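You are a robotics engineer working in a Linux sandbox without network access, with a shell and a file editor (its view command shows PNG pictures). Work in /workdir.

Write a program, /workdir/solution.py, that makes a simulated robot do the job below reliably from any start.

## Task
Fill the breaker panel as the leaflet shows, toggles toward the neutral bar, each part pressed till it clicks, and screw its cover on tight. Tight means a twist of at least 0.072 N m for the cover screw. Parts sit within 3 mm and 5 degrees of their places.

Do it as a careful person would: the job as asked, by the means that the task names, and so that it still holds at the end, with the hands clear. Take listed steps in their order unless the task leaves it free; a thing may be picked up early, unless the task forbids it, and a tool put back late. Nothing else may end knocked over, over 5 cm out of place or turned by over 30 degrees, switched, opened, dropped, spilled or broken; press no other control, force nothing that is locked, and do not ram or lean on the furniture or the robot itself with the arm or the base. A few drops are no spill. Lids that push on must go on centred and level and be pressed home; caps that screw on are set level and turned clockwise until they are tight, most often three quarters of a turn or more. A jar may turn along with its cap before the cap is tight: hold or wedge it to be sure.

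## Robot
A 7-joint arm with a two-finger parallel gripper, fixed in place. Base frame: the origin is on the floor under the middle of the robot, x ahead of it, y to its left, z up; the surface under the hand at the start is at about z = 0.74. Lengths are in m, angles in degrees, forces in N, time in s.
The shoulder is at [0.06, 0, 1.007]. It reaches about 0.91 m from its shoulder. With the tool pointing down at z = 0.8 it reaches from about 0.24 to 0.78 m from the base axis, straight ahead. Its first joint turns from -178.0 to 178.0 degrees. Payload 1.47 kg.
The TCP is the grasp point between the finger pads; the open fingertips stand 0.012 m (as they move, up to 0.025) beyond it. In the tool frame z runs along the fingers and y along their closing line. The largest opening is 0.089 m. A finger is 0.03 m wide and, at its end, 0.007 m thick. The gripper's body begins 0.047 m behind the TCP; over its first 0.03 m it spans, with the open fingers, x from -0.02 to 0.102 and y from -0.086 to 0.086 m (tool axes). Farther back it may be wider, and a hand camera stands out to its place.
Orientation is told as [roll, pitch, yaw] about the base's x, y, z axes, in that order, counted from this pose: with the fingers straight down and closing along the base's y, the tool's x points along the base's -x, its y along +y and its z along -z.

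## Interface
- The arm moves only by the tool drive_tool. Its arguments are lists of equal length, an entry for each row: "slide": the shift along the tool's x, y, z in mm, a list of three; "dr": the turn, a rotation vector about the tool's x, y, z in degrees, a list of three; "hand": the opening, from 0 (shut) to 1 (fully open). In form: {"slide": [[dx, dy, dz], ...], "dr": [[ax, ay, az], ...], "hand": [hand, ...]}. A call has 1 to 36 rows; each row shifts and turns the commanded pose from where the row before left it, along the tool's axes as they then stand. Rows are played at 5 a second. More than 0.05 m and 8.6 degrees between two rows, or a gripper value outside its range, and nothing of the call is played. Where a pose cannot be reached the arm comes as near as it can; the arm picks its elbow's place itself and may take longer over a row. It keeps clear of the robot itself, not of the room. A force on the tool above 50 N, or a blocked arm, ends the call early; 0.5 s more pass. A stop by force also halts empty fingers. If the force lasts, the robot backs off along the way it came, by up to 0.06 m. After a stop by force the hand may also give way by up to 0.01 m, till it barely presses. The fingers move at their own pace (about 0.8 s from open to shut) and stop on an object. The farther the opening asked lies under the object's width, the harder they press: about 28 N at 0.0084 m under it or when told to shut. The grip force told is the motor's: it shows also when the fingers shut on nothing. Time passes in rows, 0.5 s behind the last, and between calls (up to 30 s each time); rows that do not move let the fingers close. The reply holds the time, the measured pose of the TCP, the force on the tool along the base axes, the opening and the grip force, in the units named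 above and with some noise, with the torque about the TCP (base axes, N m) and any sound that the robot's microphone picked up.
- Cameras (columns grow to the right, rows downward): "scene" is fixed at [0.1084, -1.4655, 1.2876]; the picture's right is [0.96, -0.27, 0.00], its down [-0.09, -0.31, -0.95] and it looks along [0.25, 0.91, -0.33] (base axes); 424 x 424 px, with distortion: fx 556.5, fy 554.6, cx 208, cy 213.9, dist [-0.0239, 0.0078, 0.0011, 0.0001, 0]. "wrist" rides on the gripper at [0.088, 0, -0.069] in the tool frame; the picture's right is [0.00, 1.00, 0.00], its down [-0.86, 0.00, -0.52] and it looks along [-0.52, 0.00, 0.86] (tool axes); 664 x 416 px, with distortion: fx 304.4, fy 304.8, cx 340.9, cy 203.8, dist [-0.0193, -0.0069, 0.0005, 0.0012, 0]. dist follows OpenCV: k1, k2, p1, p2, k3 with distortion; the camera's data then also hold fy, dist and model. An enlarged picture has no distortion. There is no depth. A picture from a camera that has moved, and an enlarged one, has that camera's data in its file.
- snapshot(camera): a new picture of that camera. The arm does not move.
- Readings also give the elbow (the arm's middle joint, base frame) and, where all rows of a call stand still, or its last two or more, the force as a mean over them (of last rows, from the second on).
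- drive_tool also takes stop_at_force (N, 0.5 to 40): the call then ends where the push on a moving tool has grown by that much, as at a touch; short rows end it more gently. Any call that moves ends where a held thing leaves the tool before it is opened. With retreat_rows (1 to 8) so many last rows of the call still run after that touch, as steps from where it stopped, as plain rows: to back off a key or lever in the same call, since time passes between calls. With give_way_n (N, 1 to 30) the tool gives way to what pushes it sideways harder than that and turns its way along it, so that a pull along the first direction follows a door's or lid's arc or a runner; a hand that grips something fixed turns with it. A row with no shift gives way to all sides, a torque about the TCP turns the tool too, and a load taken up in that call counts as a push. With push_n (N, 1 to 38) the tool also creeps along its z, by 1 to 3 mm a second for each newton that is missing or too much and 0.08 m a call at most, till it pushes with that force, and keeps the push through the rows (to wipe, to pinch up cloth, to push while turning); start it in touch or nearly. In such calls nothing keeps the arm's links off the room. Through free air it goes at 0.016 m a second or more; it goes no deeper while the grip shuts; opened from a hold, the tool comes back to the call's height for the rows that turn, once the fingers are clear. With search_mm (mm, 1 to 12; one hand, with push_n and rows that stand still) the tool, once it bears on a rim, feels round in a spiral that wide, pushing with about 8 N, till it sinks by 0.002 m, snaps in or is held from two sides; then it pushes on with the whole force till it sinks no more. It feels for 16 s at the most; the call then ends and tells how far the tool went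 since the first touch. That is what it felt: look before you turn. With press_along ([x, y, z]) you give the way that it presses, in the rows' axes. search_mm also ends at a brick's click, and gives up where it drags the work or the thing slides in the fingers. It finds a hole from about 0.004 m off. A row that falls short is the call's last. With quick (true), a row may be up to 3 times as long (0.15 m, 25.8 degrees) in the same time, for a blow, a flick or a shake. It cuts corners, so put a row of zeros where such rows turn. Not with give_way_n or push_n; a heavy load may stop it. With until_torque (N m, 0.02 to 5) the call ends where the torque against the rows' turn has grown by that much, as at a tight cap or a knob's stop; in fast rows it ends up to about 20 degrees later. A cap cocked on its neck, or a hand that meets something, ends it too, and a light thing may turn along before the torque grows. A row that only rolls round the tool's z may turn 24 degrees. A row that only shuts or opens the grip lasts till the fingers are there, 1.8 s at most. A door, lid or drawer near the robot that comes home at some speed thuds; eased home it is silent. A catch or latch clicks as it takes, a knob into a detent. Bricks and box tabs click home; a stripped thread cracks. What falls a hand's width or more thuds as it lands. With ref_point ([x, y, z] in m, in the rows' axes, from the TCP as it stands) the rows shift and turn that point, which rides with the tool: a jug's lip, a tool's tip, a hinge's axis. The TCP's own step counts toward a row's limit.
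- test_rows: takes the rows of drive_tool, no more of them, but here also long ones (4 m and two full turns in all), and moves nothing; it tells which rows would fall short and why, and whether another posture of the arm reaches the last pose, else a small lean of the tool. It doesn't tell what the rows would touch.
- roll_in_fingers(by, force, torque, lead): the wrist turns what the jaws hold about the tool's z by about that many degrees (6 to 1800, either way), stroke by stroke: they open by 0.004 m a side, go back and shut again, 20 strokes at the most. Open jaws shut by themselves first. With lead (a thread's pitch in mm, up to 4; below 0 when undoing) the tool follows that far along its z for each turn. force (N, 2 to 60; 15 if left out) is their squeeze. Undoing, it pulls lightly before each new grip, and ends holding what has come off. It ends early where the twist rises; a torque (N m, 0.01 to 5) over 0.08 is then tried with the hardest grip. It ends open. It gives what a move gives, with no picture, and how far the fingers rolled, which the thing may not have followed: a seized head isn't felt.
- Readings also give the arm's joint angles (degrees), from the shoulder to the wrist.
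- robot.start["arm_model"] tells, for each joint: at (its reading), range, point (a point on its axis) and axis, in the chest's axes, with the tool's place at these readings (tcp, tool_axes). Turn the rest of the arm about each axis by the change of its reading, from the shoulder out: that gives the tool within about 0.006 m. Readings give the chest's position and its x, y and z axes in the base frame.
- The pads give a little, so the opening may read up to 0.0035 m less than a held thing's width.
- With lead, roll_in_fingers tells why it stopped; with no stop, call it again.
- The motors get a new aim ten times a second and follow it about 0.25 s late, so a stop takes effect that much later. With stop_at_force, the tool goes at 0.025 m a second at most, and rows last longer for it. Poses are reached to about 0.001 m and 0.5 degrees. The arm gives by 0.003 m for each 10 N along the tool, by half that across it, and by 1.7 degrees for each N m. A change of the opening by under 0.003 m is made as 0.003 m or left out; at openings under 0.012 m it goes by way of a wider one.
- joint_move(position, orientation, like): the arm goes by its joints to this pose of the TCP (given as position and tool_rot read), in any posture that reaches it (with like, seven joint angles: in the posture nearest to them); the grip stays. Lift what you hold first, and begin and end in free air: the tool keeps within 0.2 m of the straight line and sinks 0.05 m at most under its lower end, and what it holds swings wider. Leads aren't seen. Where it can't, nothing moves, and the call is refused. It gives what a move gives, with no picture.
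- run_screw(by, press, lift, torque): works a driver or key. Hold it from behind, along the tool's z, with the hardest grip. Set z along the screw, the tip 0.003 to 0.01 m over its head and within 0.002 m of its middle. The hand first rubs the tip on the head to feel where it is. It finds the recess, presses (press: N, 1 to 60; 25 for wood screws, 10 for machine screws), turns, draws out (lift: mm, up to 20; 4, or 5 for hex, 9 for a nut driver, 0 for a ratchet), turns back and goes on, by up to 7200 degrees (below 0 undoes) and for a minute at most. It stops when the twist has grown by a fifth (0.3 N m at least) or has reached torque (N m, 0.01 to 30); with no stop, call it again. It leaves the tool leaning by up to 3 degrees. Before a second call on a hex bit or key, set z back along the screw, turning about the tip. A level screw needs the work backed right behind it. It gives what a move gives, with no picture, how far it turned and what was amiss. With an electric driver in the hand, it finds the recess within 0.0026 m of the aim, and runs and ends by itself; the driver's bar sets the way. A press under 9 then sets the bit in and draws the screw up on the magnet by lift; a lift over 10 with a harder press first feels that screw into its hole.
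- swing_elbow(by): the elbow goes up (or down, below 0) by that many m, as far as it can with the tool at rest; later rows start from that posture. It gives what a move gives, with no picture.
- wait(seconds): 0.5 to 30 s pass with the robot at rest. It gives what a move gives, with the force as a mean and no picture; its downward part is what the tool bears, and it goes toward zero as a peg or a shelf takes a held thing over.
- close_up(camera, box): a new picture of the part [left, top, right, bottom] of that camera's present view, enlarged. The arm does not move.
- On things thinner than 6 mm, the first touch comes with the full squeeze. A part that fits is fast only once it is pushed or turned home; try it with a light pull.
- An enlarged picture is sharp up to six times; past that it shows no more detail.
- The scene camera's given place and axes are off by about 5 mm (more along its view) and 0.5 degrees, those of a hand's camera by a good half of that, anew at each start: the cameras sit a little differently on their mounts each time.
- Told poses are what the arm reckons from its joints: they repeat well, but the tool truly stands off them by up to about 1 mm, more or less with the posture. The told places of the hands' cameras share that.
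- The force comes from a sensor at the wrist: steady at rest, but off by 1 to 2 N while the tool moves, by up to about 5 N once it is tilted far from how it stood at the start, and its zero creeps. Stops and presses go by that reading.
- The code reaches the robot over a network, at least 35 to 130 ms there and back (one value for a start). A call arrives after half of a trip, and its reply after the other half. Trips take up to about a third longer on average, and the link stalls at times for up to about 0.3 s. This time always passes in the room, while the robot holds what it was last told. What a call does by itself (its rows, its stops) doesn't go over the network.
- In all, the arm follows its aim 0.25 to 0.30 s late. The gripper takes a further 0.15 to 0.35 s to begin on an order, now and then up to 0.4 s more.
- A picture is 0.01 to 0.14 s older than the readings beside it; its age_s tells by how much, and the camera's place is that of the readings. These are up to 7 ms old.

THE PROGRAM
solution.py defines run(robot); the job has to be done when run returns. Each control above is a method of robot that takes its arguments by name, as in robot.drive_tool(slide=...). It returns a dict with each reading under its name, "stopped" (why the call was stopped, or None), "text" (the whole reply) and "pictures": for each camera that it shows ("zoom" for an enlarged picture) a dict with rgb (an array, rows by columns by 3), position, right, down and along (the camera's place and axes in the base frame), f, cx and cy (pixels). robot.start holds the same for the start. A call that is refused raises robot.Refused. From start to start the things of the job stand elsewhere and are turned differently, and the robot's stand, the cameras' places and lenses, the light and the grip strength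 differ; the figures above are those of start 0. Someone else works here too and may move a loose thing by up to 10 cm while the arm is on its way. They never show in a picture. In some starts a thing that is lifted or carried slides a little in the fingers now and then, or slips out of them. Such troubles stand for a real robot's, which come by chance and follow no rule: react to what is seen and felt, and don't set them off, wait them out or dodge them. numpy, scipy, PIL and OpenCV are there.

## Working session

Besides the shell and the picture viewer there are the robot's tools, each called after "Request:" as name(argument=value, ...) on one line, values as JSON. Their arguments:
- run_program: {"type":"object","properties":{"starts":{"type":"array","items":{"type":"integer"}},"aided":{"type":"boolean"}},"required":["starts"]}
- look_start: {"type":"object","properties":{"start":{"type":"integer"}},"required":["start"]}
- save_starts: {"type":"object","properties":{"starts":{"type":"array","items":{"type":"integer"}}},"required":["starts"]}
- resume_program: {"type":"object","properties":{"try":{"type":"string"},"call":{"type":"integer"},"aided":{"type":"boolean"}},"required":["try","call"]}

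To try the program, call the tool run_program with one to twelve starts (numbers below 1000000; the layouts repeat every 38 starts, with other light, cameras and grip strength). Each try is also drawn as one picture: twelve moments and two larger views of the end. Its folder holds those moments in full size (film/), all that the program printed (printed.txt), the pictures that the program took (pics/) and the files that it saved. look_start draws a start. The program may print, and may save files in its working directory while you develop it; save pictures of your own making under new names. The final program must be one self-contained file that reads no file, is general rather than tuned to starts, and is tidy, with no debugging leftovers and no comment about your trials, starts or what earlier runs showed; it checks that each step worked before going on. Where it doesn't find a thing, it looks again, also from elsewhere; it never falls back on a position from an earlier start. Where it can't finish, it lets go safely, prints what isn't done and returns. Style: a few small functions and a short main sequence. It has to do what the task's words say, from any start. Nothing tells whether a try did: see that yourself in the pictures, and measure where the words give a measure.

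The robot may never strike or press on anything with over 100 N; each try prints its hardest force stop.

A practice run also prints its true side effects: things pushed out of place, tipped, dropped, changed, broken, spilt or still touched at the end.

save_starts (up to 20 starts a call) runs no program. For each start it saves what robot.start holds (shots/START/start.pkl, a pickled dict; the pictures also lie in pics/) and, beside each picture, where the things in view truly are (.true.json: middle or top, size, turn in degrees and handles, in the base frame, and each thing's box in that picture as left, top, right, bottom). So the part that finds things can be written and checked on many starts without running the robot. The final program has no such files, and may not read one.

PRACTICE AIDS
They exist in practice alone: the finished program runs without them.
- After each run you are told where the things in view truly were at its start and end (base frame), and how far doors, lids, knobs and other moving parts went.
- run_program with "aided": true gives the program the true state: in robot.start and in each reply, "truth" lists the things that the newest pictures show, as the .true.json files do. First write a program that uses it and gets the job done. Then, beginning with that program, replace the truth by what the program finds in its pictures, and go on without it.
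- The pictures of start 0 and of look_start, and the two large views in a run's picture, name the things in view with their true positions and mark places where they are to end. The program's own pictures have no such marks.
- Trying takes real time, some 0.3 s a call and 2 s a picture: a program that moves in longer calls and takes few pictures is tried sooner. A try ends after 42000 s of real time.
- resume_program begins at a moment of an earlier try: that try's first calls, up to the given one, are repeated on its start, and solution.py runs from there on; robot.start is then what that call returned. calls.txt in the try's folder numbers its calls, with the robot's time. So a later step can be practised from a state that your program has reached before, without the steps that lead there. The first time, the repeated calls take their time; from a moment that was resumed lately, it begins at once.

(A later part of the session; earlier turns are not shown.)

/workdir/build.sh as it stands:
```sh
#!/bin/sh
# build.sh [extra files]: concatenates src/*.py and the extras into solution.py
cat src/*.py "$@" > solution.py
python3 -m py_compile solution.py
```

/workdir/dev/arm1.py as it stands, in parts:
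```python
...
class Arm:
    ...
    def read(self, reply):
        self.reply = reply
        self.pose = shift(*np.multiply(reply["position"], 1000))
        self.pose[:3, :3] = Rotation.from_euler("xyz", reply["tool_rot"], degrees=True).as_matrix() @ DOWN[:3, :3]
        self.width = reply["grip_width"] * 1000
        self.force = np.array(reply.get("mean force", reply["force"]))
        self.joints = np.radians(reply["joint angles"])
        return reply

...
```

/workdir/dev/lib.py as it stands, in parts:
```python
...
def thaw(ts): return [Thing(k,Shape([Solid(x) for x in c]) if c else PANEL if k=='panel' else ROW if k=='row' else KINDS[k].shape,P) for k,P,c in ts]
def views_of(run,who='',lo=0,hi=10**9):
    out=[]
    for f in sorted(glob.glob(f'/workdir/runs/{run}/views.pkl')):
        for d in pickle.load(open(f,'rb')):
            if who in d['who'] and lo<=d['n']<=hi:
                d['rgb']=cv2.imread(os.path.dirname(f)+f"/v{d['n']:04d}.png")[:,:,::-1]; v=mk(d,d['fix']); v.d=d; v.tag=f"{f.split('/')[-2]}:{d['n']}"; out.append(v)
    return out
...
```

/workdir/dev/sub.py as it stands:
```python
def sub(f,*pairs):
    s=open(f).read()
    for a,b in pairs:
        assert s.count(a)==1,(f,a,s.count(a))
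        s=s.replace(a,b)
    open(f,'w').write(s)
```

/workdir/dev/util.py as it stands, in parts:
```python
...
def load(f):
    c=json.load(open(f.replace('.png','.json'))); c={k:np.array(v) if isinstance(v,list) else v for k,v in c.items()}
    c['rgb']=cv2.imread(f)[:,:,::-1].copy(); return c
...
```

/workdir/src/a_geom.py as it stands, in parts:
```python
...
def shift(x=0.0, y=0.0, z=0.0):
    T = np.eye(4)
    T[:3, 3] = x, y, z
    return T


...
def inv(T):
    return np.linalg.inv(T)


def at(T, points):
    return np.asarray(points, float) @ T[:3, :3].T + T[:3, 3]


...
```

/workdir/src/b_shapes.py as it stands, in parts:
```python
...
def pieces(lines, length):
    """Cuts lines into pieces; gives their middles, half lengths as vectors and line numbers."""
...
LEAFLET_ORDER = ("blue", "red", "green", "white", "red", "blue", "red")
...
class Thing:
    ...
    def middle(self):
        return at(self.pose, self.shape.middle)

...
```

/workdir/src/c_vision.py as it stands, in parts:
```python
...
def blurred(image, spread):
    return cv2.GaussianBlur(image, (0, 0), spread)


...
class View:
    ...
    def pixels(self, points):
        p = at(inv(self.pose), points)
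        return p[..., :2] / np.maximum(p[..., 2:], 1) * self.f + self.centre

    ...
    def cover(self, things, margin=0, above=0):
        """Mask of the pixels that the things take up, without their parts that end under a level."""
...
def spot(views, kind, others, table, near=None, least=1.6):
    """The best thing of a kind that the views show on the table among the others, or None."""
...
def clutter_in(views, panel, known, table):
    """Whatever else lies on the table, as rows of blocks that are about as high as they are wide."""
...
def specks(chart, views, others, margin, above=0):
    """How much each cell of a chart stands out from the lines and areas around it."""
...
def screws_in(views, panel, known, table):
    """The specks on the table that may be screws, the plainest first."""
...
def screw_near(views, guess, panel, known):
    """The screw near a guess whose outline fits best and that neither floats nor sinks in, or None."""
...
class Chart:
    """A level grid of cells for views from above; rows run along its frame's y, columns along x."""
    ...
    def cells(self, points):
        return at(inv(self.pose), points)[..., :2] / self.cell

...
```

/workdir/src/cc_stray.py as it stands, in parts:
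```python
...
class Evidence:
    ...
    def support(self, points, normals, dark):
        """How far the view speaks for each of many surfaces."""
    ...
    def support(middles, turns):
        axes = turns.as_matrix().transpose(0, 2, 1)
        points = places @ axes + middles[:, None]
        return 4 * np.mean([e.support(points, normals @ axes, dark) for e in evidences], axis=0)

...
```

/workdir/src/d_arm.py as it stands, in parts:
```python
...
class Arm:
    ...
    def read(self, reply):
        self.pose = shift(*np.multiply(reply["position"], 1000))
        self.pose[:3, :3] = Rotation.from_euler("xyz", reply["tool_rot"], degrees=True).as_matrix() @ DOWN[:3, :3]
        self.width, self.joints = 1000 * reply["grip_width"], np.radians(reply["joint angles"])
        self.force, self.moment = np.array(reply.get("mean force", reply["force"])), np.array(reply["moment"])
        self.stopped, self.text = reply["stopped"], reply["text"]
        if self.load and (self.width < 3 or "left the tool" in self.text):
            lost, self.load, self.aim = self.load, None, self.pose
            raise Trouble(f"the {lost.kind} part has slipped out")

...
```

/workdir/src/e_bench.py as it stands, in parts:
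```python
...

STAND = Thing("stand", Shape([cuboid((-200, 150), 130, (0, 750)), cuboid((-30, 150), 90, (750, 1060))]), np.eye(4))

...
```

Request:
run_program(starts=[49,54,84,42,47,48,53,56,57,45])

```text
start 49: the program ran to its end; ended at 1528 s after 821 calls; force stops 0; side effects: none; picture: runs/048_start49/film.png
truly, at the start (base frame, m): panel cover middle [0.458, 0.433, 0.75], turned 109.0 degrees; fifteen amp breaker middle [0.432, -0.271, 0.752], turned 16.0 degrees; twenty amp breaker middle [0.57, -0.486, 0.752], turned 151.0 degrees; thirty amp breaker middle [0.449, -0.497, 0.752], turned 148.0 degrees; blank filler middle [0.362, -0.118, 0.752], turned 47.0 degrees; twenty amp breaker middle [0.319, -0.287, 0.752], turned 103.0 degrees; fifteen amp breaker middle [0.366, 0.129, 0.752], turned -116.0 degrees; twenty amp breaker middle [0.658, 0.005, 0.752], turned -170.0 degrees; neutral bar middle [0.632, 0.23, 0.746], turned -139.0 degrees; cover screw middle [0.297, -0.016, 0.743], turned 175.0 degrees; cover screw middle [0.594, -0.315, 0.743], turned 4.0 degrees
truly, at the end (base frame, m): panel cover middle [0.51, 0.02, 0.802], turned -90.0 degrees; fifteen amp breaker middle [0.535, -0.031, 0.782], turned -90.0 degrees; twenty amp breaker middle [0.535, -0.056, 0.782], turned -90.0 degrees; thirty amp breaker middle [0.535, 0.045, 0.782], turned -90.0 degrees; blank filler middle [0.535, 0.02, 0.777], turned 90.0 degrees; twenty amp breaker middle [0.535, 0.071, 0.782], turned -90.0 degrees; fifteen amp breaker middle [0.535, 0.096, 0.782], turned -90.0 degrees; twenty amp breaker middle [0.535, -0.005, 0.782], turned -90.0 degrees; cover screw middle [0.297, -0.016, 0.743], turned 175.0 degrees; cover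 screw middle [0.535, 0.129, 0.795], turned 108.0 degrees; cross screwdriver middle [0.674, -0.215, 0.755], turned -97.0 degrees; breaker panel leaflet middle [0.844, -0.075, 0.873], turned -86.0 degrees
Trouble: something is in the way to the red part.
Trouble: no screw part is in sight.
Trouble: no screw part is in sight.
Trouble: no screw part is in sight.
Trouble: no screw part is in sight.
Trouble: no screw part is in sight.
Trouble: no screw part is in sight.
Trouble: no screw part is in sight.
Trouble: no screw part is in sight.
Trouble: no screw part is in sight.
Trouble: no screw part is in sight.
Trouble: no screw part is in sight.
Trouble: no screw part is in sight.
Trouble: no screw part is in sight.
Trouble: no screw part is in sight.
Not done: setting the right screw; tightening the left screw; tightening the right screw

start 54: the program ran to its end; ended at 2102 s after 1011 calls; force stops 0; side effects: none; picture: runs/048_start54/film.png
truly, at the start (base frame, m): panel cover middle [0.128, 0.582, 0.75], turned -114.0 degrees; fifteen amp breaker middle [0.567, 0.041, 0.752], turned -56.0 degrees; twenty amp breaker middle [0.72, -0.006, 0.752], turned 15.0 degrees; thirty amp breaker middle [0.613, 0.179, 0.752], turned -68.0 degrees; blank filler middle [0.576, 0.397, 0.752], turned -134.0 degrees; twenty amp breaker middle [0.622, -0.096, 0.752], turned -34.0 degrees; fifteen amp breaker middle [0.366, 0.172, 0.752], turned -135.0 degrees; twenty amp breaker middle [0.452, 0.083, 0.752], turned -70.0 degrees; neutral bar middle [0.274, 0.715, 0.746], turned 137.0 degrees; cover screw middle [0.526, 0.141, 0.743], turned -99.0 degrees; cover screw middle [0.655, 0.049, 0.743], turned -157.0 degrees
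truly, at the end (base frame, m): panel cover middle [0.417, 0.375, 0.802], turned -45.0 degrees; fifteen amp breaker middle [0.471, 0.356, 0.782], turned -45.0 degrees; twenty amp breaker middle [0.489, 0.338, 0.782], turned -45.0 degrees; thirty amp breaker middle [0.417, 0.41, 0.782], turned -45.0 degrees; blank filler middle [0.435, 0.392, 0.777], turned -45.0 degrees; twenty amp breaker middle [0.453, 0.374, 0.782], turned -45.0 degrees; fifteen amp breaker middle [0.381, 0.446, 0.782], turned -45.0 degrees; twenty amp breaker middle [0.399, 0.428, 0.782], turned -45.0 degrees; cover screw middle [0.358, 0.469, 0.79], turned 159.0 degrees; cover screw middle [0.512, 0.315, 0.79], turned -42.0 degrees; cross screwdriver middle [0.711, 0.238, 0.755], turned -38.0 degrees; breaker panel leaflet middle [0.565, 0.651, 0.873], turned -53.0 degrees
Trouble: the white part has slipped out.
Trouble: the red part has slipped out.
Trouble: the red part has slipped out.
The panel is filled and closed.

start 84: the program ran to its end; ended at 1988 s after 926 calls; force stops 0; side effects: none; picture: runs/048_start84/film.png
truly, at the start (base frame, m): panel cover middle [0.659, 0.361, 0.75], turned -82.0 degrees; fifteen amp breaker middle [0.675, -0.058, 0.752], turned -27.0 degrees; twenty amp breaker middle [0.322, -0.317, 0.752], turned 14.0 degrees; thirty amp breaker middle [0.381, -0.473, 0.752], turned 62.0 degrees; blank filler middle [0.379, -0.16, 0.752], turned -158.0 degrees; twenty amp breaker middle [0.483, -0.324, 0.752], turned -13.0 degrees; fifteen amp breaker middle [0.332, -0.064, 0.752], turned 2.0 degrees; twenty amp breaker middle [0.356, 0.048, 0.776], turned -153.0 degrees; neutral bar middle [0.592, 0.169, 0.746], turned 154.0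 degrees; cover screw middle [0.462, -0.186, 0.743], turned -84.0 degrees; cover screw middle [0.493, -0.034, 0.748], turned -26.0 degrees
truly, at the end (base frame, m): panel cover middle [0.51, -0.03, 0.802], turned -90.0 degrees; fifteen amp breaker middle [0.535, 0.046, 0.782], turned -90.0 degrees; twenty amp breaker middle [0.535, -0.055, 0.782], turned -90.0 degrees; thirty amp breaker middle [0.535, -0.005, 0.782], turned -90.0 degrees; blank filler middle [0.535, -0.03, 0.777], turned -90.0 degrees; twenty amp breaker middle [0.535, -0.106, 0.782], turned -90.0 degrees; fifteen amp breaker middle [0.535, -0.081, 0.782], turned -90.0 degrees; twenty amp breaker middle [0.535, 0.021, 0.782], turned -90.0 degrees; cover screw middle [0.535, 0.079, 0.79], turned 65.0 degrees; cover screw middle [0.535, -0.139, 0.79], turned -118.0 degrees; cross screwdriver middle [0.672, -0.338, 0.755], turned -88.0 degrees; breaker panel leaflet middle [0.835, -0.052, 0.873], turned -91.0 degrees
Trouble: the green part is not where it was.
The panel is filled and closed.

start 42: the program ran to its end; ended at 2413 s after 1105 calls; force stops 0; side effects: none; picture: runs/048_start42/film.png
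truly, at the start (base frame, m): panel cover middle [0.448, 0.37, 0.75], turned 30.0 degrees; fifteen amp breaker middle [0.413, -0.287, 0.752], turned -85.0 degrees; twenty amp breaker middle [0.29, -0.027, 0.752], turned -16.0 degrees; thirty amp breaker middle [0.294, -0.152, 0.752], turned -11.0 degrees; blank filler middle [0.508, -0.543, 0.752], turned 108.0 degrees; twenty amp breaker middle [0.296, -0.435, 0.752], turned -75.0 degrees; fifteen amp breaker middle [0.63, -0.523, 0.752], turned -77.0 degrees; twenty amp breaker middle [0.61, -0.168, 0.752], turned 14.0 degrees; neutral bar middle [0.586, 0.107, 0.746], turned 112.0 degrees; cover screw middle [0.27, -0.262, 0.743], turned 159.0 degrees; cover screw middle [0.528, -0.189, 0.747], turned -66.0 degrees; cross screwdriver middle [0.615, -0.336, 0.755], turned -86.0 degrees
truly, at the end (base frame, m): panel cover middle [0.46, -0.081, 0.802], turned -90.0 degrees; fifteen amp breaker middle [0.485, -0.004, 0.782], turned -90.0 degrees; twenty amp breaker middle [0.485, -0.156, 0.782], turned -90.0 degrees; thirty amp breaker middle [0.485, -0.055, 0.782], turned -90.0 degrees; blank filler middle [0.485, -0.08, 0.777], turned -90.0 degrees; twenty amp breaker middle [0.485, -0.029, 0.782], turned -90.0 degrees; fifteen amp breaker middle [0.485, -0.131, 0.782], turned -90.0 degrees; twenty amp breaker middle [0.485, -0.105, 0.782], turned -90.0 degrees; cover screw middle [0.485, 0.029, 0.79], turned 94.0 degrees; cover screw middle [0.485, -0.189, 0.79], turned 5.0 degrees; cross screwdriver middle [0.615, -0.336, 0.755], turned -86.0 degrees; breaker panel leaflet middle [0.78, -0.008, 0.873], turned -94.0 degrees
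Trouble: the screw part could not be gripped where it lay.
Trouble: something is in the way of the green part.
Trouble: the green part is not where it was.
Trouble: the blue part is not where it was.
Trouble: no red part is in sight.
Trouble: the screw part could not be gripped where it lay.
The panel is filled and closed.

start 47: the program ran to its end; ended at 1828 s after 893 calls; force stops 0; side effects: none; picture: runs/048_start47/film.png
truly, at the start (base frame, m): panel cover middle [0.453, 0.23, 0.75], turned -179.0 degrees; fifteen amp breaker middle [0.624, -0.488, 0.752], turned 89.0 degrees; twenty amp breaker middle [0.347, 0.041, 0.752], turned 47.0 degrees; thirty amp breaker middle [0.401, -0.44, 0.752], turned 23.0 degrees; blank filler middle [0.493, -0.224, 0.77], turned -93.0 degrees; twenty amp breaker middle [0.334, -0.432, 0.752], turned 103.0 degrees; fifteen amp breaker middle [0.33, -0.081, 0.752], turned 108.0 degrees; twenty amp breaker middle [0.671, -0.021, 0.752], turned -144.0 degrees; neutral bar middle [0.656, 0.196, 0.746], turned -163.0 degrees; cover screw middle [0.659, -0.231, 0.744], turned -164.0 degrees; cover screw middle [0.352, -0.196, 0.743], turned -169.0 degrees
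truly, at the end (base frame, m): panel cover middle [0.51, -0.029, 0.802], turned -90.0 degrees; fifteen amp breaker middle [0.535, -0.081, 0.782], turned -90.0 degrees; twenty amp breaker middle [0.535, 0.021, 0.782], turned -90.0 degrees; thirty amp breaker middle [0.535, -0.005, 0.782], turned -90.0 degrees; blank filler middle [0.535, -0.03, 0.777], turned -90.0 degrees; twenty amp breaker middle [0.535, -0.055, 0.782], turned -90.0 degrees; fifteen amp breaker middle [0.535, 0.046, 0.782], turned -90.0 degrees; twenty amp breaker middle [0.535, -0.106, 0.782], turned -90.0 degrees; cover screw middle [0.535, -0.139, 0.79], turned -111.0 degrees; cover screw middle [0.535, 0.079, 0.79], turned 98.0 degrees; cross screwdriver middle [0.596, -0.289, 0.755], turned -86.0 degrees; breaker panel leaflet middle [0.843, -0.093, 0.873], turned -94.0 degrees
The panel is filled and closed.

start 48: the program ran to its end; ended at 2381 s after 1143 calls; force stops 0; side effects: none; picture: runs/048_start48/film.png
truly, at the start (base frame, m): panel cover middle [0.517, 0.369, 0.75], turned -96.0 degrees; fifteen amp breaker middle [0.289, 0.042, 0.752], turned 108.0 degrees; twenty amp breaker middle [0.455, -0.187, 0.752], turned 57.0 degrees; thirty amp breaker middle [0.385, -0.448, 0.752], turned 100.0 degrees; blank filler middle [0.374, -0.296, 0.752], turned -58.0 degrees; twenty amp breaker middle [0.265, -0.262, 0.752], turned -70.0 degrees; fifteen amp breaker middle [0.478, -0.291, 0.752], turned -13.0 degrees; twenty amp breaker middle [0.271, -0.102, 0.752], turned 157.0 degrees; neutral bar middle [0.616, 0.162, 0.746], turned 55.0 degrees; cover screw middle [0.59, -0.361, 0.743], turned 151.0 degrees; cover screw middle [0.346, -0.383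, 0.743], turned 73.0 degrees; cross screwdriver middle [0.617, -0.219, 0.755], turned -88.0 degrees; breaker panel leaflet middle [0.781, -0.032, 0.873], turned -95.0 degrees
truly, at the end (base frame, m): panel cover middle [0.46, 0.02, 0.802], turned -90.0 degrees; fifteen amp breaker middle [0.485, 0.096, 0.782], turned -90.0 degrees; twenty amp breaker middle [0.485, -0.005, 0.782], turned -90.0 degrees; thirty amp breaker middle [0.485, 0.045, 0.782], turned -90.0 degrees; blank filler middle [0.485, 0.02, 0.777], turned 90.0 degrees; twenty amp breaker middle [0.485, 0.071, 0.782], turned -90.0 degrees; fifteen amp breaker middle [0.485, -0.031, 0.782], turned -90.0 degrees; twenty amp breaker middle [0.485, -0.056, 0.782], turned -90.0 degrees; cover screw middle [0.485, 0.129, 0.79], turned 95.0 degrees; cover screw middle [0.485, -0.089, 0.79], turned -83.0 degrees; cross screwdriver middle [0.617, -0.219, 0.755], turned -88.0 degrees; breaker panel leaflet middle [0.781, -0.032, 0.873], turned -95.0 degrees
Trouble: the bar part has slipped out.
Trouble: the fingers missed the bar part.
Trouble: the blue part has slipped out.
Trouble: the blue part has slipped out.
Trouble: the blue part has slipped out.
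Trouble: the blue part has slipped out.
Trouble: the red part has slipped out.
The panel is filled and closed.

start 53: the program ran to its end; ended at 2294 s after 1051 calls; force stops 0; side effects: none; picture: runs/048_start53/film.png
truly, at the start (base frame, m): panel cover middle [0.436, 0.327, 0.75], turned -22.0 degrees; fifteen amp breaker middle [0.67, 0.052, 0.752], turned -14.0 degrees; twenty amp breaker middle [0.34, -0.42, 0.752], turned 121.0 degrees; thirty amp breaker middle [0.527, -0.334, 0.752], turned -134.0 degrees; blank filler middle [0.548, -0.21, 0.752], turned 146.0 degrees; twenty amp breaker middle [0.352, -0.148, 0.752], turned -159.0 degrees; fifteen amp breaker middle [0.442, -0.18, 0.776], turned 107.0 degrees; twenty amp breaker middle [0.471, -0.522, 0.752], turned 128.0 degrees; neutral bar middle [0.673, 0.188, 0.746], turned 92.0 degrees; cover screw middle [0.408, -0.314, 0.743], turned 122.0 degrees; cover screw middle [0.434, -0.375, 0.743], turned 164.0 degrees
truly, at the end (base frame, m): panel cover middle [0.51, -0.031, 0.802], turned -90.0 degrees; fifteen amp breaker middle [0.535, -0.081, 0.782], turned -90.0 degrees; twenty amp breaker middle [0.535, -0.055, 0.782], turned -90.0 degrees; thirty amp breaker middle [0.535, -0.005, 0.783], turned -90.0 degrees; blank filler middle [0.535, -0.03, 0.777], turned 90.0 degrees; twenty amp breaker middle [0.535, 0.021, 0.782], turned -90.0 degrees; fifteen amp breaker middle [0.535, 0.046, 0.782], turned -90.0 degrees; twenty amp breaker middle [0.535, -0.106, 0.782], turned -90.0 degrees; cover screw middle [0.535, 0.079, 0.79], turned 106.0 degrees; cover screw middle [0.535, -0.139, 0.79], turned -83.0 degrees; cross screwdriver middle [0.652, -0.284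, 0.755], turned -98.0 degrees; breaker panel leaflet middle [0.84, -0.057, 0.873], turned -93.0 degrees
Trouble: the fingers missed the bar part.
Trouble: the bar part has slipped out.
Trouble: the red part has slipped out.
Trouble: the red part has slipped out.
Trouble: the green part has slipped out.
Trouble: the blue part has slipped out.
The panel is filled and closed.

start 56: the program ran to its end; ended at 1962 s after 888 calls; force stops 0; side effects: none; picture: runs/048_start56/film.png
truly, at the start (base frame, m): panel cover middle [0.392, 0.247, 0.75], turned -101.0 degrees; fifteen amp breaker middle [0.607, -0.169, 0.752], turned -50.0 degrees; twenty amp breaker middle [0.294, -0.029, 0.752], turned 86.0 degrees; thirty amp breaker middle [0.298, -0.168, 0.752], turned 61.0 degrees; blank filler middle [0.288, -0.562, 0.752], turned 28.0 degrees; twenty amp breaker middle [0.611, -0.551, 0.752], turned -25.0 degrees; fifteen amp breaker middle [0.296, -0.439, 0.752], turned -5.0 degrees; twenty amp breaker middle [0.333, -0.299, 0.752], turned 101.0 degrees; neutral bar middle [0.594, 0.1, 0.746], turned 36.0 degrees; cover screw middle [0.339, -0.372, 0.743], turned -176.0 degrees; cover screw middle [0.395, -0.245, 0.743], turned 157.0 degrees; cross screwdriver middle [0.539, -0.351, 0.755], turned -67.0 degrees
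truly, at the end (base frame, m): panel cover middle [0.46, -0.08, 0.802], turned -90.0 degrees; fifteen amp breaker middle [0.485, -0.131, 0.782], turned -90.0 degrees; twenty amp breaker middle [0.485, -0.156, 0.782], turned -90.0 degrees; thirty amp breaker middle [0.485, -0.055, 0.782], turned -90.0 degrees; blank filler middle [0.485, -0.08, 0.777], turned 90.0 degrees; twenty amp breaker middle [0.485, -0.105, 0.782], turned -90.0 degrees; fifteen amp breaker middle [0.485, -0.004, 0.782], turned -90.0 degrees; twenty amp breaker middle [0.485, -0.029, 0.782], turned -90.0 degrees; cover screw middle [0.485, -0.189, 0.79], turned -119.0 degrees; cover screw middle [0.485, 0.029, 0.79], turned 98.0 degrees; cross screwdriver middle [0.539, -0.351, 0.755], turned -67.0 degrees; breaker panel leaflet middle [0.781, -0.09, 0.873], turned -91.0 degrees
Trouble: no red part is in sight.
Trouble: no red part is in sight.
The panel is filled and closed.

start 57: the program ran to its end; ended at 2203 s after 1072 calls; force stops 0; side effects: none; picture: runs/048_start57/film.png
truly, at the start (base frame, m): panel cover middle [0.436, 0.362, 0.75], turned -55.0 degrees; fifteen amp breaker middle [0.295, -0.089, 0.752], turned 14.0 degrees; twenty amp breaker middle [0.339, -0.379, 0.752], turned 97.0 degrees; thirty amp breaker middle [0.614, -0.117, 0.752], turned -6.0 degrees; blank filler middle [0.324, -0.252, 0.752], turned 165.0 degrees; twenty amp breaker middle [0.502, -0.293, 0.752], turned -143.0 degrees; fifteen amp breaker middle [0.441, -0.172, 0.752], turned 69.0 degrees; twenty amp breaker middle [0.291, 0.029, 0.752], turned 142.0 degrees; neutral bar middle [0.626, 0.286, 0.746], turned 76.0 degrees; cover screw middle [0.416, -0.262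, 0.744], turned -7.0 degrees; cover screw middle [0.436, -0.42, 0.744], turned -129.0 degrees; breaker panel leaflet middle [0.794, -0.06, 0.873], turned -89.0 degrees; cross screwdriver middle [0.625, -0.287, 0.755], turned -90.0 degrees
truly, at the end (base frame, m): panel cover middle [0.46, 0.02, 0.802], turned -90.0 degrees; fifteen amp breaker middle [0.485, 0.096, 0.782], turned -90.0 degrees; twenty amp breaker middle [0.485, 0.071, 0.782], turned -90.0 degrees; thirty amp breaker middle [0.485, 0.045, 0.782], turned -90.0 degrees; blank filler middle [0.485, 0.02, 0.777], turned -90.0 degrees; twenty amp breaker middle [0.485, -0.005, 0.782], turned -90.0 degrees; fifteen amp breaker middle [0.485, -0.031, 0.782], turned -90.0 degrees; twenty amp breaker middle [0.485, -0.056, 0.782], turned -90.0 degrees; cover screw middle [0.485, -0.089, 0.79], turned 102.0 degrees; cover screw middle [0.485, 0.129, 0.79], turned 63.0 degrees; cross screwdriver middle [0.625, -0.287, 0.755], turned -90.0 degrees; breaker panel leaflet middle [0.794, -0.06, 0.873], turned -89.0 degrees
Trouble: the red part has slipped out.
Trouble: no red part is in sight.
Trouble: the cover part has slipped out.
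Trouble: the screw part has slipped out.
Trouble: the screw part has slipped out.
The panel is filled and closed.

start 45: the program ran to its end; ended at 1812 s after 889 calls; force stops 0; side effects: none; picture: runs/048_start45/film.png
truly, at the start (base frame, m): panel cover middle [0.135, 0.647, 0.75], turned 169.0 degrees; fifteen amp breaker middle [0.824, 0.152, 0.752], turned -114.0 degrees; twenty amp breaker middle [0.243, 0.31, 0.752], turned -161.0 degrees; thirty amp breaker middle [0.467, 0.209, 0.752], turned -151.0 degrees; blank filler middle [0.707, 0.003, 0.752], turned 59.0 degrees; twenty amp breaker middle [0.536, 0.14, 0.752], turned 137.0 degrees; fifteen amp breaker middle [0.505, 0.017, 0.752], turned 15.0 degrees; twenty amp breaker middle [0.412, 0.105, 0.752], turned 114.0 degrees; neutral bar middle [0.424, 0.602, 0.746], turned -22.0 degrees; cover screw middle [0.674, 0.097, 0.743], turned -124.0 degrees; cover screw middle [0.526, 0.301, 0.743], turned -28.0 degrees
truly, at the end (base frame, m): panel cover middle [0.382, 0.409, 0.802], turned -45.0 degrees; fifteen amp breaker middle [0.436, 0.392, 0.782], turned -45.0 degrees; twenty amp breaker middle [0.364, 0.464, 0.782], turned -45.0 degrees; thirty amp breaker middle [0.381, 0.446, 0.783], turned -45.0 degrees; blank filler middle [0.4, 0.428, 0.777], turned -45.0 degrees; twenty amp breaker middle [0.453, 0.374, 0.782], turned -45.0 degrees; fifteen amp breaker middle [0.346, 0.482, 0.782], turned -45.0 degrees; twenty amp breaker middle [0.418, 0.41, 0.782], turned -45.0 degrees; cover screw middle [0.477, 0.351, 0.79], turned -73.0 degrees; cover screw middle [0.323, 0.505, 0.79], turned 143.0 degrees; cross screwdriver middle [0.666, 0.322, 0.755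], turned -51.0 degrees; breaker panel leaflet middle [0.649, 0.591, 0.873], turned -43.0 degrees
Trouble: the fingers missed the red part.
The panel is filled and closed.
```

```bash
cd /workdir; grep -E "survey" runs/048_start49/log.txt | cut -c1-200 | head -4;  cat > dev/x.py <<'E'
exec(open('/workdir/dev/lib.py').read())
vs=views_of('046_start49','look<survey',500,512)
P=np.array([297,-16,742.])
views=vs[:6]
known=thaw(views[0].d['things'])[:3]; table=thaw(views[0].d['table'])[0]; panel=known[1]
chart = Chart(shift(z=4) @ panel.pose, (-300, 300), (-750, 750), 1.5)
sc=blurred(specks(chart,views,known,8),2); c=chart.cells(P).round().astype(int); print(sc[c[1]-3:c[1]+4,c[0]-3:c[0]+4].max())
v=views[3]; p=v.pixels(P).round().astype(int); print([v.cover([k],8)[p[1],p[0]] for k in known], [v.cover([k],0)[p[1],p[0]] for k in known],v.eye)
print([s.middle.round() for s in screws_in(views,panel,known,table)])
for so in STAND.shape.solids:
    pts=so.points; d=at(inv(v.pose),pts)[:,2]; print(d.min(),d.max(),v.pixels(so.corners).round())
E
python3 dev/x.py
```

```text
[33 53.2] survey [('cover', 459, 432), ('blue', 433, -271), ('red', 657, 4), ('green', 448, -498), ('white', 363, -119), ('red', 570, -487), ('blue', 366, 127), ('red', 319, -287), ('bar', 632, 230), 
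[272 547.4] survey [('cover', 459, 432), ('red', 657, 4), ('blue', 433, -271), ('red', 570, -487), ('clutter', 518, -366), ('clutter', 676, -215), ('screw', 596, -314)] cpu 5.59
[504 1018.6] survey [('clutter', 518, -365), ('clutter', 676, -216)] cpu 7.07
[530 1060.5] survey [('clutter', 518, -365), ('clutter', 676, -216)] cpu 7.43
0.0
[np.True_, np.False_, np.False_] [np.True_, np.False_, np.False_] [ 505.01464367  -75.21951609 1161.31176127]
[array([ 663., -309.,  743.]), array([ 691., -134.,  743.]), array([ 699., -117.,  743.]), array([ 682., -215.,  743.]), array([ 532., -363.,  743.])]
520.833634876479 1357.4767415092742 [[374. 399.]
 [396. 726.]
 [267. 398.]
 [181. 720.]
 [377. 259.]
 [410. 496.]
 [257. 259.]
 [134. 493.]]
241.8864912272095 605.3724618079289 [[ 364.  628.]
 [ 375. 1114.]
 [ 198.  624.]
 [  64. 1098.]
 [ 367.  496.]
 [ 383.  983.]
 [ 176.  493.]
 [ -23.  964.]]
```

```bash
cd /workdir; sed -i 's/cuboid((-200, 150), 130, (0, 750))/cuboid((-200, 150), 130, (700, 750))/' src/e_bench.py; cat > dev/t_sv.py <<'E'
exec(open('/workdir/dev/lib.py').read())
for run in sys.argv[1:]:
    D=pickle.load(open(f'runs/{run}/views.pkl','rb')); ns=[d['n'] for d in D if d['who'].startswith('look<survey')]
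    table=thaw([d for d in D if d['table']][0]['table'])[0]
    views=views_of(run,'look<survey',0,ns[5]); known=[STAND]+thaw(views[0].d['things'])[1:3]; panel=known[1]; miss=[]
    for kind in ["cover", *LEAFLET_ORDER, "bar"]:
        t=spot(views,kind,known,table); (known if t else miss).append(t or kind)
    known+=list(clutter_in(views,panel,known,table))
    print(run,'missing',miss,'clutter',sum(t.kind=='clutter' for t in known),[s.middle[:2].round().tolist() for s in screws_in(views,panel,known,table)],flush=True)
E
python3 dev/t_sv.py 048_start49 048_start56 048_start57 048_start42 046_start84 046_start39 046_start41; for s in 42 45 48 53 49 57; do echo == $s; grep -E "TROUBLE|head_height" runs/048_start$s/log.txt | grep -v "no screw part" | cut -c1-100; done; grep -h "head_height" runs/048_*/log.txt | awk '{print $4}' | tr '\n' ' '
```

```text
048_start49 missing [] clutter 2 [[301.0, -16.0], [596.0, -312.0]]
048_start56 missing [] clutter 2 [[395.0, -246.0], [339.0, -372.0]]
048_start57 missing [] clutter 3 [[438.0, -418.0], [415.0, -266.0]]
048_start42 missing [] clutter 2 [[273.0, -262.0]]
046_start84 missing [] clutter 2 [[461.0, -183.0]]
046_start39 missing [] clutter 2 [[575.0, 149.0]]
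046_start41 missing [] clutter 3 [[469.0, 209.0]]
== 42
[73 190.2] next_move TROUBLE the screw part could not be gripped where it lay
[278 649.8] put TROUBLE something is in the way of the green part
[307 714.8] take TROUBLE the green part is not where it was
[474 1094.1] take TROUBLE the blue part is not where it was
[526 1208.0] locate TROUBLE no red part is in sight
[679 1496.4] next_move TROUBLE the screw part could not be gripped where it lay
[916 2000.3] head_height 3.9
[1103 2409.0] head_height 3.9
== 45
[133 252.1] take TROUBLE the fingers missed the red part
[694 1390.7] head_height 3.8
[886 1808.4] head_height 4.2
== 48
[78 182.3] put TROUBLE the bar part has slipped out
[119 292.6] take TROUBLE the fingers missed the bar part
[182 439.7] put TROUBLE the blue part has slipped out
[225 528.4] press_home TROUBLE the blue part has slipped out
[266 638.4] press_home TROUBLE the blue part has slipped out
[509 1128.9] put TROUBLE the blue part has slipped out
[594 1279.5] press_home TROUBLE the red part has slipped out
[954 1971.0] head_height 3.9
[1141 2377.6] head_height 3.9
== 53
[51 108.8] take TROUBLE the fingers missed the bar part
[127 311.6] press_home TROUBLE the bar part has slipped out
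[249 567.3] press_home TROUBLE the red part has slipped out
[277 621.2] press_home TROUBLE the red part has slipped out
[339 749.3] press_home TROUBLE the green part has slipped out
[494 1106.0] press_home TROUBLE the blue part has slipped out
[862 1875.3] head_height 3.8
[1049 2290.5] head_height 3.7
== 49
[257 524.8] take TROUBLE something is in the way to the red part
== 57
[265 571.2] put TROUBLE the red part has slipped out
[376 802.0] locate TROUBLE no red part is in sight
[551 1113.4] put TROUBLE the screw part has slipped out
[882 1788.5] head_height 4.1
[1069 2199.1] head_height 3.9
3.9 3.9 3.8 4.2 4.0 4.0 3.9 3.9 3.8 3.7 3.7 4.1 3.9 4.0 4.1 3.9 4.1 3.9 
```

```bash
cd /workdir; p(){ echo "== $1"; grep -B$3 -m1 "^\[$2 .*TROUBLE" runs/048_start$1/log.txt | grep -v "glide\|test_rows" | dev/F 160; }; p 42 278 8; p 42 307 6; p 42 474 6;  p 45 133 9; p 48 119 9; p 53 51 9; p 49 257 9; grep -h survey runs/048_start42/log.txt | cut -c1-330 | sed -n '2,4p'
```

```text
== 42
[271 627.8] fit take green q 0.92 [-0.2, -0.0, 0.0, 0.0, 0.0, 0.2]
  272 633.1 drive16 {'saf': 5} [366.9, -314.4, 764.5] [-0.1, 45.0, -60.1] F[-1.2, 0.5, -1.3] w84.3 
  273 635.1 drive2  [366.8, -314.4, 764.4] [-0.2, 45.0, -60.2] F[-1.16, 0.45, -1.31] w72.1 
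  275 643.5 drive36  [366.3, -314.6, 804.3] [0.1, -23.1, 73.3] F[0.7, -0.9, -1.2] w72.1 
  276 646.4 drive11  [356.5, -319.7, 807.9] [-0.3, -44.9, 0.4] F[0.8, -2.7, -1.1] w72.1 
[277 646.4] fit check_load green q 0.65 [0.6, -0.6, 1.4, -0.0, 9.6, 0.0]
  278 649.8 drive7 {'saf': 5} [357.6, -319.9, 780.1] [0.0, -54.1, -0.1] F[1.2, -2.4, 0.1] w72.1 ['stopped in row 7
[278 649.8] put TROUBLE something is in the way of the green part
== 42
[304 706.6] fit inspect green q 0.88 [-0.2, 0.2, 0.0, 0.0, 0.0, 0.1]
[304 706.6] locate green [369.2, -320.3, 752.2] up [0.0, -1.0, 0.0] 
[304 706.6] next_move green [369.0, -320.0, 752.0] w 72 play 12.0 flaw 3.5 slant 45.0 -> 45.0 [370.0, -320.0, 775.0] cpu 0.15
  305 709.0 drive2  [367.2, -322.0, 919.7] [0.1, -3.7, 47.0] F[0.03, -0.75, -0.48] w84.3 
  306 714.8 joint0  [392.5, -360.2, 817.9] [0.1, 45.2, -59.5] F[-1.1, 0.4, -0.8] w84.3 
[307 714.8] fit take green q 0.05 [-0.1, -0.4, 0.0, 0.0, 0.0, 0.4]
[307 714.8] take TROUBLE the green part is not where it was
== 42
  470 1089.2 drive5  [322.9, -319.2, 830.2] [-0.1, -38.1, 0.0] F[2.0, -1.4, 0.0] w84.3 
[470 1089.2] next_move blue [390.0, -320.0, 775.0] w 38 play 12.0 flaw 0.0 slant 0.0 cpu 0.02
  471 1090.6 drive2  [323.4, -318.9, 830.7] [0.0, -38.1, 0.0] F[2.1, -1.19, -0.24] w49.7 
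  472 1093.1 joint0  [384.3, -319.0, 929.3] [0.1, 0.1, -0.2] F[0.8, 0.7, -0.5] w49.7 
  473 1094.1 joint0  [384.8, -319.7, 884.8] [0.2, 0.1, -0.2] F[0.7, 0.1, 0.0] w49.7 
[474 1094.1] fit take blue q 0.44 [-3.7, 1.1, 0.0, 0.0, 0.0, 0.2]
[474 1094.1] take TROUBLE the blue part is not where it was
== 45
[126 237.5] STEP fit_breaker red 50.8
  127 239.3 joint0  [199.2, 351.9, 908.1] [0.1, 18.3, 135.0] F[1.0, -0.6, 0.0] w50.4 
[128 239.3] locate red [241.9, 309.7, 752.2] up [0.0, -1.0, 0.0] 
[128 239.3] next_move red [242.0, 310.0, 752.0] w 72 play 12.0 flaw 16.5 slant 30.0 -> 60.0 [190.0, 480.0, 775.0] cpu 0.19
  129 241.9 drive2  [199.7, 352.4, 908.5] [0.2, 18.3, 135.0] F[0.92, -0.09, 0.28] w84.5 
  130 244.9 joint0  [273.7, 321.1, 841.6] [-0.1, -30.1, -160.1] F[0.2, -0.2, 2.0] w84.5 
[131 244.9] fit take red q 0.91 [-0.2, -0.2, 0.0, -0.0, 0.0, -0.2]
  132 250.2 drive16 {'saf': 5} [238.3, 307.8, 776.7] [0.0, -30.1, -160.6] F[0.1, -0.3, 1.8] w84.5 
  133 252.1 drive2  [238.8, 308.4, 776.5] [0.0, -30.1, -160.6] F[0.04, -0.27, 1.76] w0.0 
[133 252.1] take TROUBLE the fingers missed the red part
== 48
  113 280.6 joint0  [347.2, 306.5, 922.1] [-0.1, -3.8, 150.9] F[0.4, 0.3, -0.1] w88.8 
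[114 280.6] fit inspect bar q 0.86 [-1.1, -1.0, 0.0, 0.0, 0.0, -0.2]
[114 280.6] locate bar [343.3, 307.6, 749.5] up [0.0, 0.0, 1.0] 
[114 280.6] next_move bar [343.0, 308.0, 750.0] w 12 play 12.0 flaw 0.0 slant 0.0 cpu 0.01
  115 282.5 drive2  [347.3, 306.3, 921.8] [-0.1, -3.8, 150.9] F[0.27, 0.41, -0.17] w24.1 
  116 285.9 joint0  [343.2, 307.7, 847.2] [0.0, -0.2, -69.6] F[0.4, 0.5, -0.1] w24.1 
[117 285.9] fit take bar q 0.96 [0.0, 0.4, 0.0, 0.0, 0.0, 0.1]
  118 291.3 drive15 {'saf': 5} [343.6, 308.1, 772.8] [0.0, -0.2, -69.7] F[0.3, 0.6, 0.1] w24.1 
  119 292.6 drive2  [344.1, 308.8, 772.9] [0.0, -0.2, -69.7] F[0.22, 0.55, -0.24] w0.0 
[119 292.6] take TROUBLE the fingers missed the bar part
== 53
[46 92.6] fit rolled_by_studs bar q 0.96 [-0.0, -0.0, 0.0, 0.0, 0.0, -0.0]
[46 92.6] fit rolled_by_studs bar q 0.57 [0.2, 1.3, 0.0, 0.0, -0.0, -0.0]
[46 92.6] locate bar [675.2, 187.9, 746.0] up [1.0, 0.0, 0.0] 
[46 92.6] next_move bar [675.0, 188.0, 746.0] w 16 play 12.0 flaw 8.0 slant 30.0 -> 60.0 [670.0, 320.0, 790.0] cpu 0.96
  47 97.0 drive2  [674.9, 248.1, 907.4] [0.1, 18.0, 89.7] F[-0.27, -0.27, 0.11] w27.8 
  48 102.3 joint0  [675.6, 135.3, 837.0] [0.0, 30.0, -87.9] F[0.1, 0.6, 0.0] w27.8 
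[49 102.3] fit take bar q 0.98 [-0.1, -0.3, 0.0, 0.0, -0.0, 0.0]
  50 107.1 drive15 {'saf': 5} [673.8, 173.0, 772.3] [-0.1, 30.1, -88.0] F[-0.1, 0.5, -0.4] w27.8 
  51 108.8 drive2  [673.9, 172.8, 772.3] [0.0, 30.0, -88.0] F[0.01, 0.38, -0.31] w0.0 
[51 108.8] take TROUBLE the fingers missed the bar part
== 49
  251 510.8 drive5  [534.5, 14.8, 891.6] [-0.1, 0.3, 90.0] F[0.2, -0.5, -0.6] w50.1 
[251 510.8] STEP fit_breaker red -25.4
  252 512.6 joint0  [657.2, 63.3, 909.3] [0.2, 18.2, 90.0] F[-0.2, 0.1, -0.7] w50.1 
[253 512.6] locate red [657.7, 4.1, 752.2] up [0.0, -1.0, 0.0] 
[253 512.6] next_move red [658.0, 4.0, 752.0] w 72 play 12.0 flaw 12.5 slant 15.0 -> 75.0 [430.0, -480.0, 775.0] cpu 0.52
  254 516.0 drive2  [657.6, 64.0, 908.9] [0.2, 18.1, 90.1] F[0.02, -0.69, -0.17] w84.0 
  255 519.2 joint0  [678.9, 8.0, 842.4] [-0.1, -15.1, -170.3] F[0.4, -0.5, -0.3] w84.0 
[256 519.2] fit take red q 0.89 [-0.3, -0.2, 0.0, -0.0, 0.0, 0.1]
  257 524.8 drive16 {'saf': 5} [660.4, 4.5, 771.4] [-0.1, -14.6, -170.4] F[-0.3, -0.4, 0.3] w84.0 ['stopped in row 16
[257 524.8] take TROUBLE something is in the way to the red part
[99 243.9] survey [('cover', 448, 370), ('blue', 630, -523), ('red', 610, -168), ('green', 294, -151), ('white', 507, -542), ('red', 296, -435), ('blue', 412, -287), ('bar', 587, 108), ('clutter', 466, -465), ('clutter', 614, -333), ('screw', 273, -262)] cpu 56.32
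[296 686.7] survey [('cover', 448, 370), ('green', 369, -320), ('white', 507, -542), ('red', 610, -167), ('blue', 630, -523), ('red', 290, -27), ('clutter', 467, -464), ('clutter', 615, -335), ('screw', 271, -260), ('screw', 450, 163)] cpu 8.5
[335 766.6] survey [('cover', 448, 369), ('green', 380, -398), ('white', 507, -542), ('red', 610, -168), ('blue', 629, -523), ('clutter', 466, -464), ('clutter', 615, -334), ('clutter', 313, 1), ('screw', 273, -261), ('screw', 449, 163)] cpu 43.35
```

```bash
cd /workdir; ./build.sh; python3 - <<'E'
import ast,re,collections
src=open('solution.py').read(); t=ast.parse(src)
names=collections.Counter(re.findall(r'[A-Za-z_]\w*',src))
for n in ast.walk(t):
    if isinstance(n,(ast.FunctionDef,ast.ClassDef)) and names[n.name]<2: print('unused def',n.name)
    if isinstance(n,ast.Name) and isinstance(n.ctx,ast.Store) and names[n.id]<2: print('unused var',n.id)
    if isinstance(n,ast.Attribute) and isinstance(n.ctx,ast.Store) and len(re.findall(r'\.'+n.attr+r'\b',src))<2: print('unused attr',n.attr)
    if isinstance(n,ast.FunctionDef):
        used={x.id for x in ast.walk(n) if isinstance(x,ast.Name) and isinstance(x.ctx,ast.Load)}
        for x in ast.walk(n):
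            if isinstance(x,ast.Name) and isinstance(x.ctx,ast.Store) and x.id not in used and x.id!='_': print('local',n.name,x.id)
        for a in n.args.args:
            if a.arg not in used and a.arg!='self': print('arg',n.name,a.arg)
        if n.end_lineno-n.lineno>24: print('long',n.name,n.end_lineno-n.lineno)
E
awk 'length>120{print FILENAME":"FNR": "$0}' src/*.py; wc -l solution.py
```

```text
long fit 26
unused attr moment
src/b_shapes.py:29:         self.points = np.vstack([self.corners, pieces(self.ends, 6 if np.ptp(self.corners, axis=0).max() > 31 else 2.5)[0]])
src/cc_stray.py:54:     """Tries many ways for a shape to lie round the middles, and betters the best of them; gives poses and their support."""
src/cc_stray.py:69:         middles, turns = middles[best] + 0.6 * shape.radius * noise[:, :3], Rotation.from_rotvec(noise[:, 3:]) * turns[best]
src/cc_stray.py:78:     """A thing of a kind within reach of a spot, however it lies; or None. The earlier views show the place without it."""
src/e_bench.py:53:         picture = self.robot.close_up(camera="wrist", box=np.r_[low, high].round().astype(int).tolist())["pictures"]["zoom"]
src/e_bench.py:127:         return screw_near(views, old, bench.panel, [other for other in others if other.kind not in ("screw", "clutter")])
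1888 solution.py
```

```bash
cd /workdir; cat > dev/x.py <<'E'
import sys,re; sys.path.insert(0,'/workdir/dev')
from sub import sub
sub('src/b_shapes.py',("""        self.points = np.vstack([self.corners, pieces(self.ends, 6 if np.ptp(self.corners, axis=0).max() > 31 else 2.5)[0]])
""","""        spacing = 6 if np.ptp(self.corners, axis=0).max() > 31 else 2.5
        self.points = np.vstack([self.corners, pieces(self.ends, spacing)[0]])
"""))
sub('src/cc_stray.py',('"""Tries many ways for a shape to lie round the middles, and betters the best of them; gives poses and their support."""','"""Tries many ways for a shape to lie round the middles and betters the best; gives poses and their support."""'),
("""        middles, turns = middles[best] + 0.6 * shape.radius * noise[:, :3], Rotation.from_rotvec(noise[:, 3:]) * turns[best]
""","""        middles = middles[best] + 0.6 * shape.radius * noise[:, :3]
        turns = Rotation.from_rotvec(noise[:, 3:]) * turns[best]
"""),
('"""A thing of a kind within reach of a spot, however it lies; or None. The earlier views show the place without it."""','"""A thing of a kind within reach of a spot, however it lies, or None; earlier views show the place without it."""'))
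sub('src/e_bench.py',("""        picture = self.robot.close_up(camera="wrist", box=np.r_[low, high].round().astype(int).tolist())["pictures"]["zoom"]
""","""        box = np.r_[low, high].round().astype(int).tolist()
        picture = self.robot.close_up(camera="wrist", box=box)["pictures"]["zoom"]
"""),
("""        return screw_near(views, old, bench.panel, [other for other in others if other.kind not in ("screw", "clutter")])
""","""        known = [other for other in others if other.kind not in ("screw", "clutter")]
        return screw_near(views, old, bench.panel, known)
"""))
sub('src/d_arm.py',("""        self.force, self.moment = np.array(reply.get("mean force", reply["force"])), np.array(reply["moment"])
""","""        self.force = np.array(reply.get("mean force", reply["force"]))
"""))
E
python3 dev/x.py; ./build.sh dev/debug.py dev/full.py
```

```text
(no output)
```

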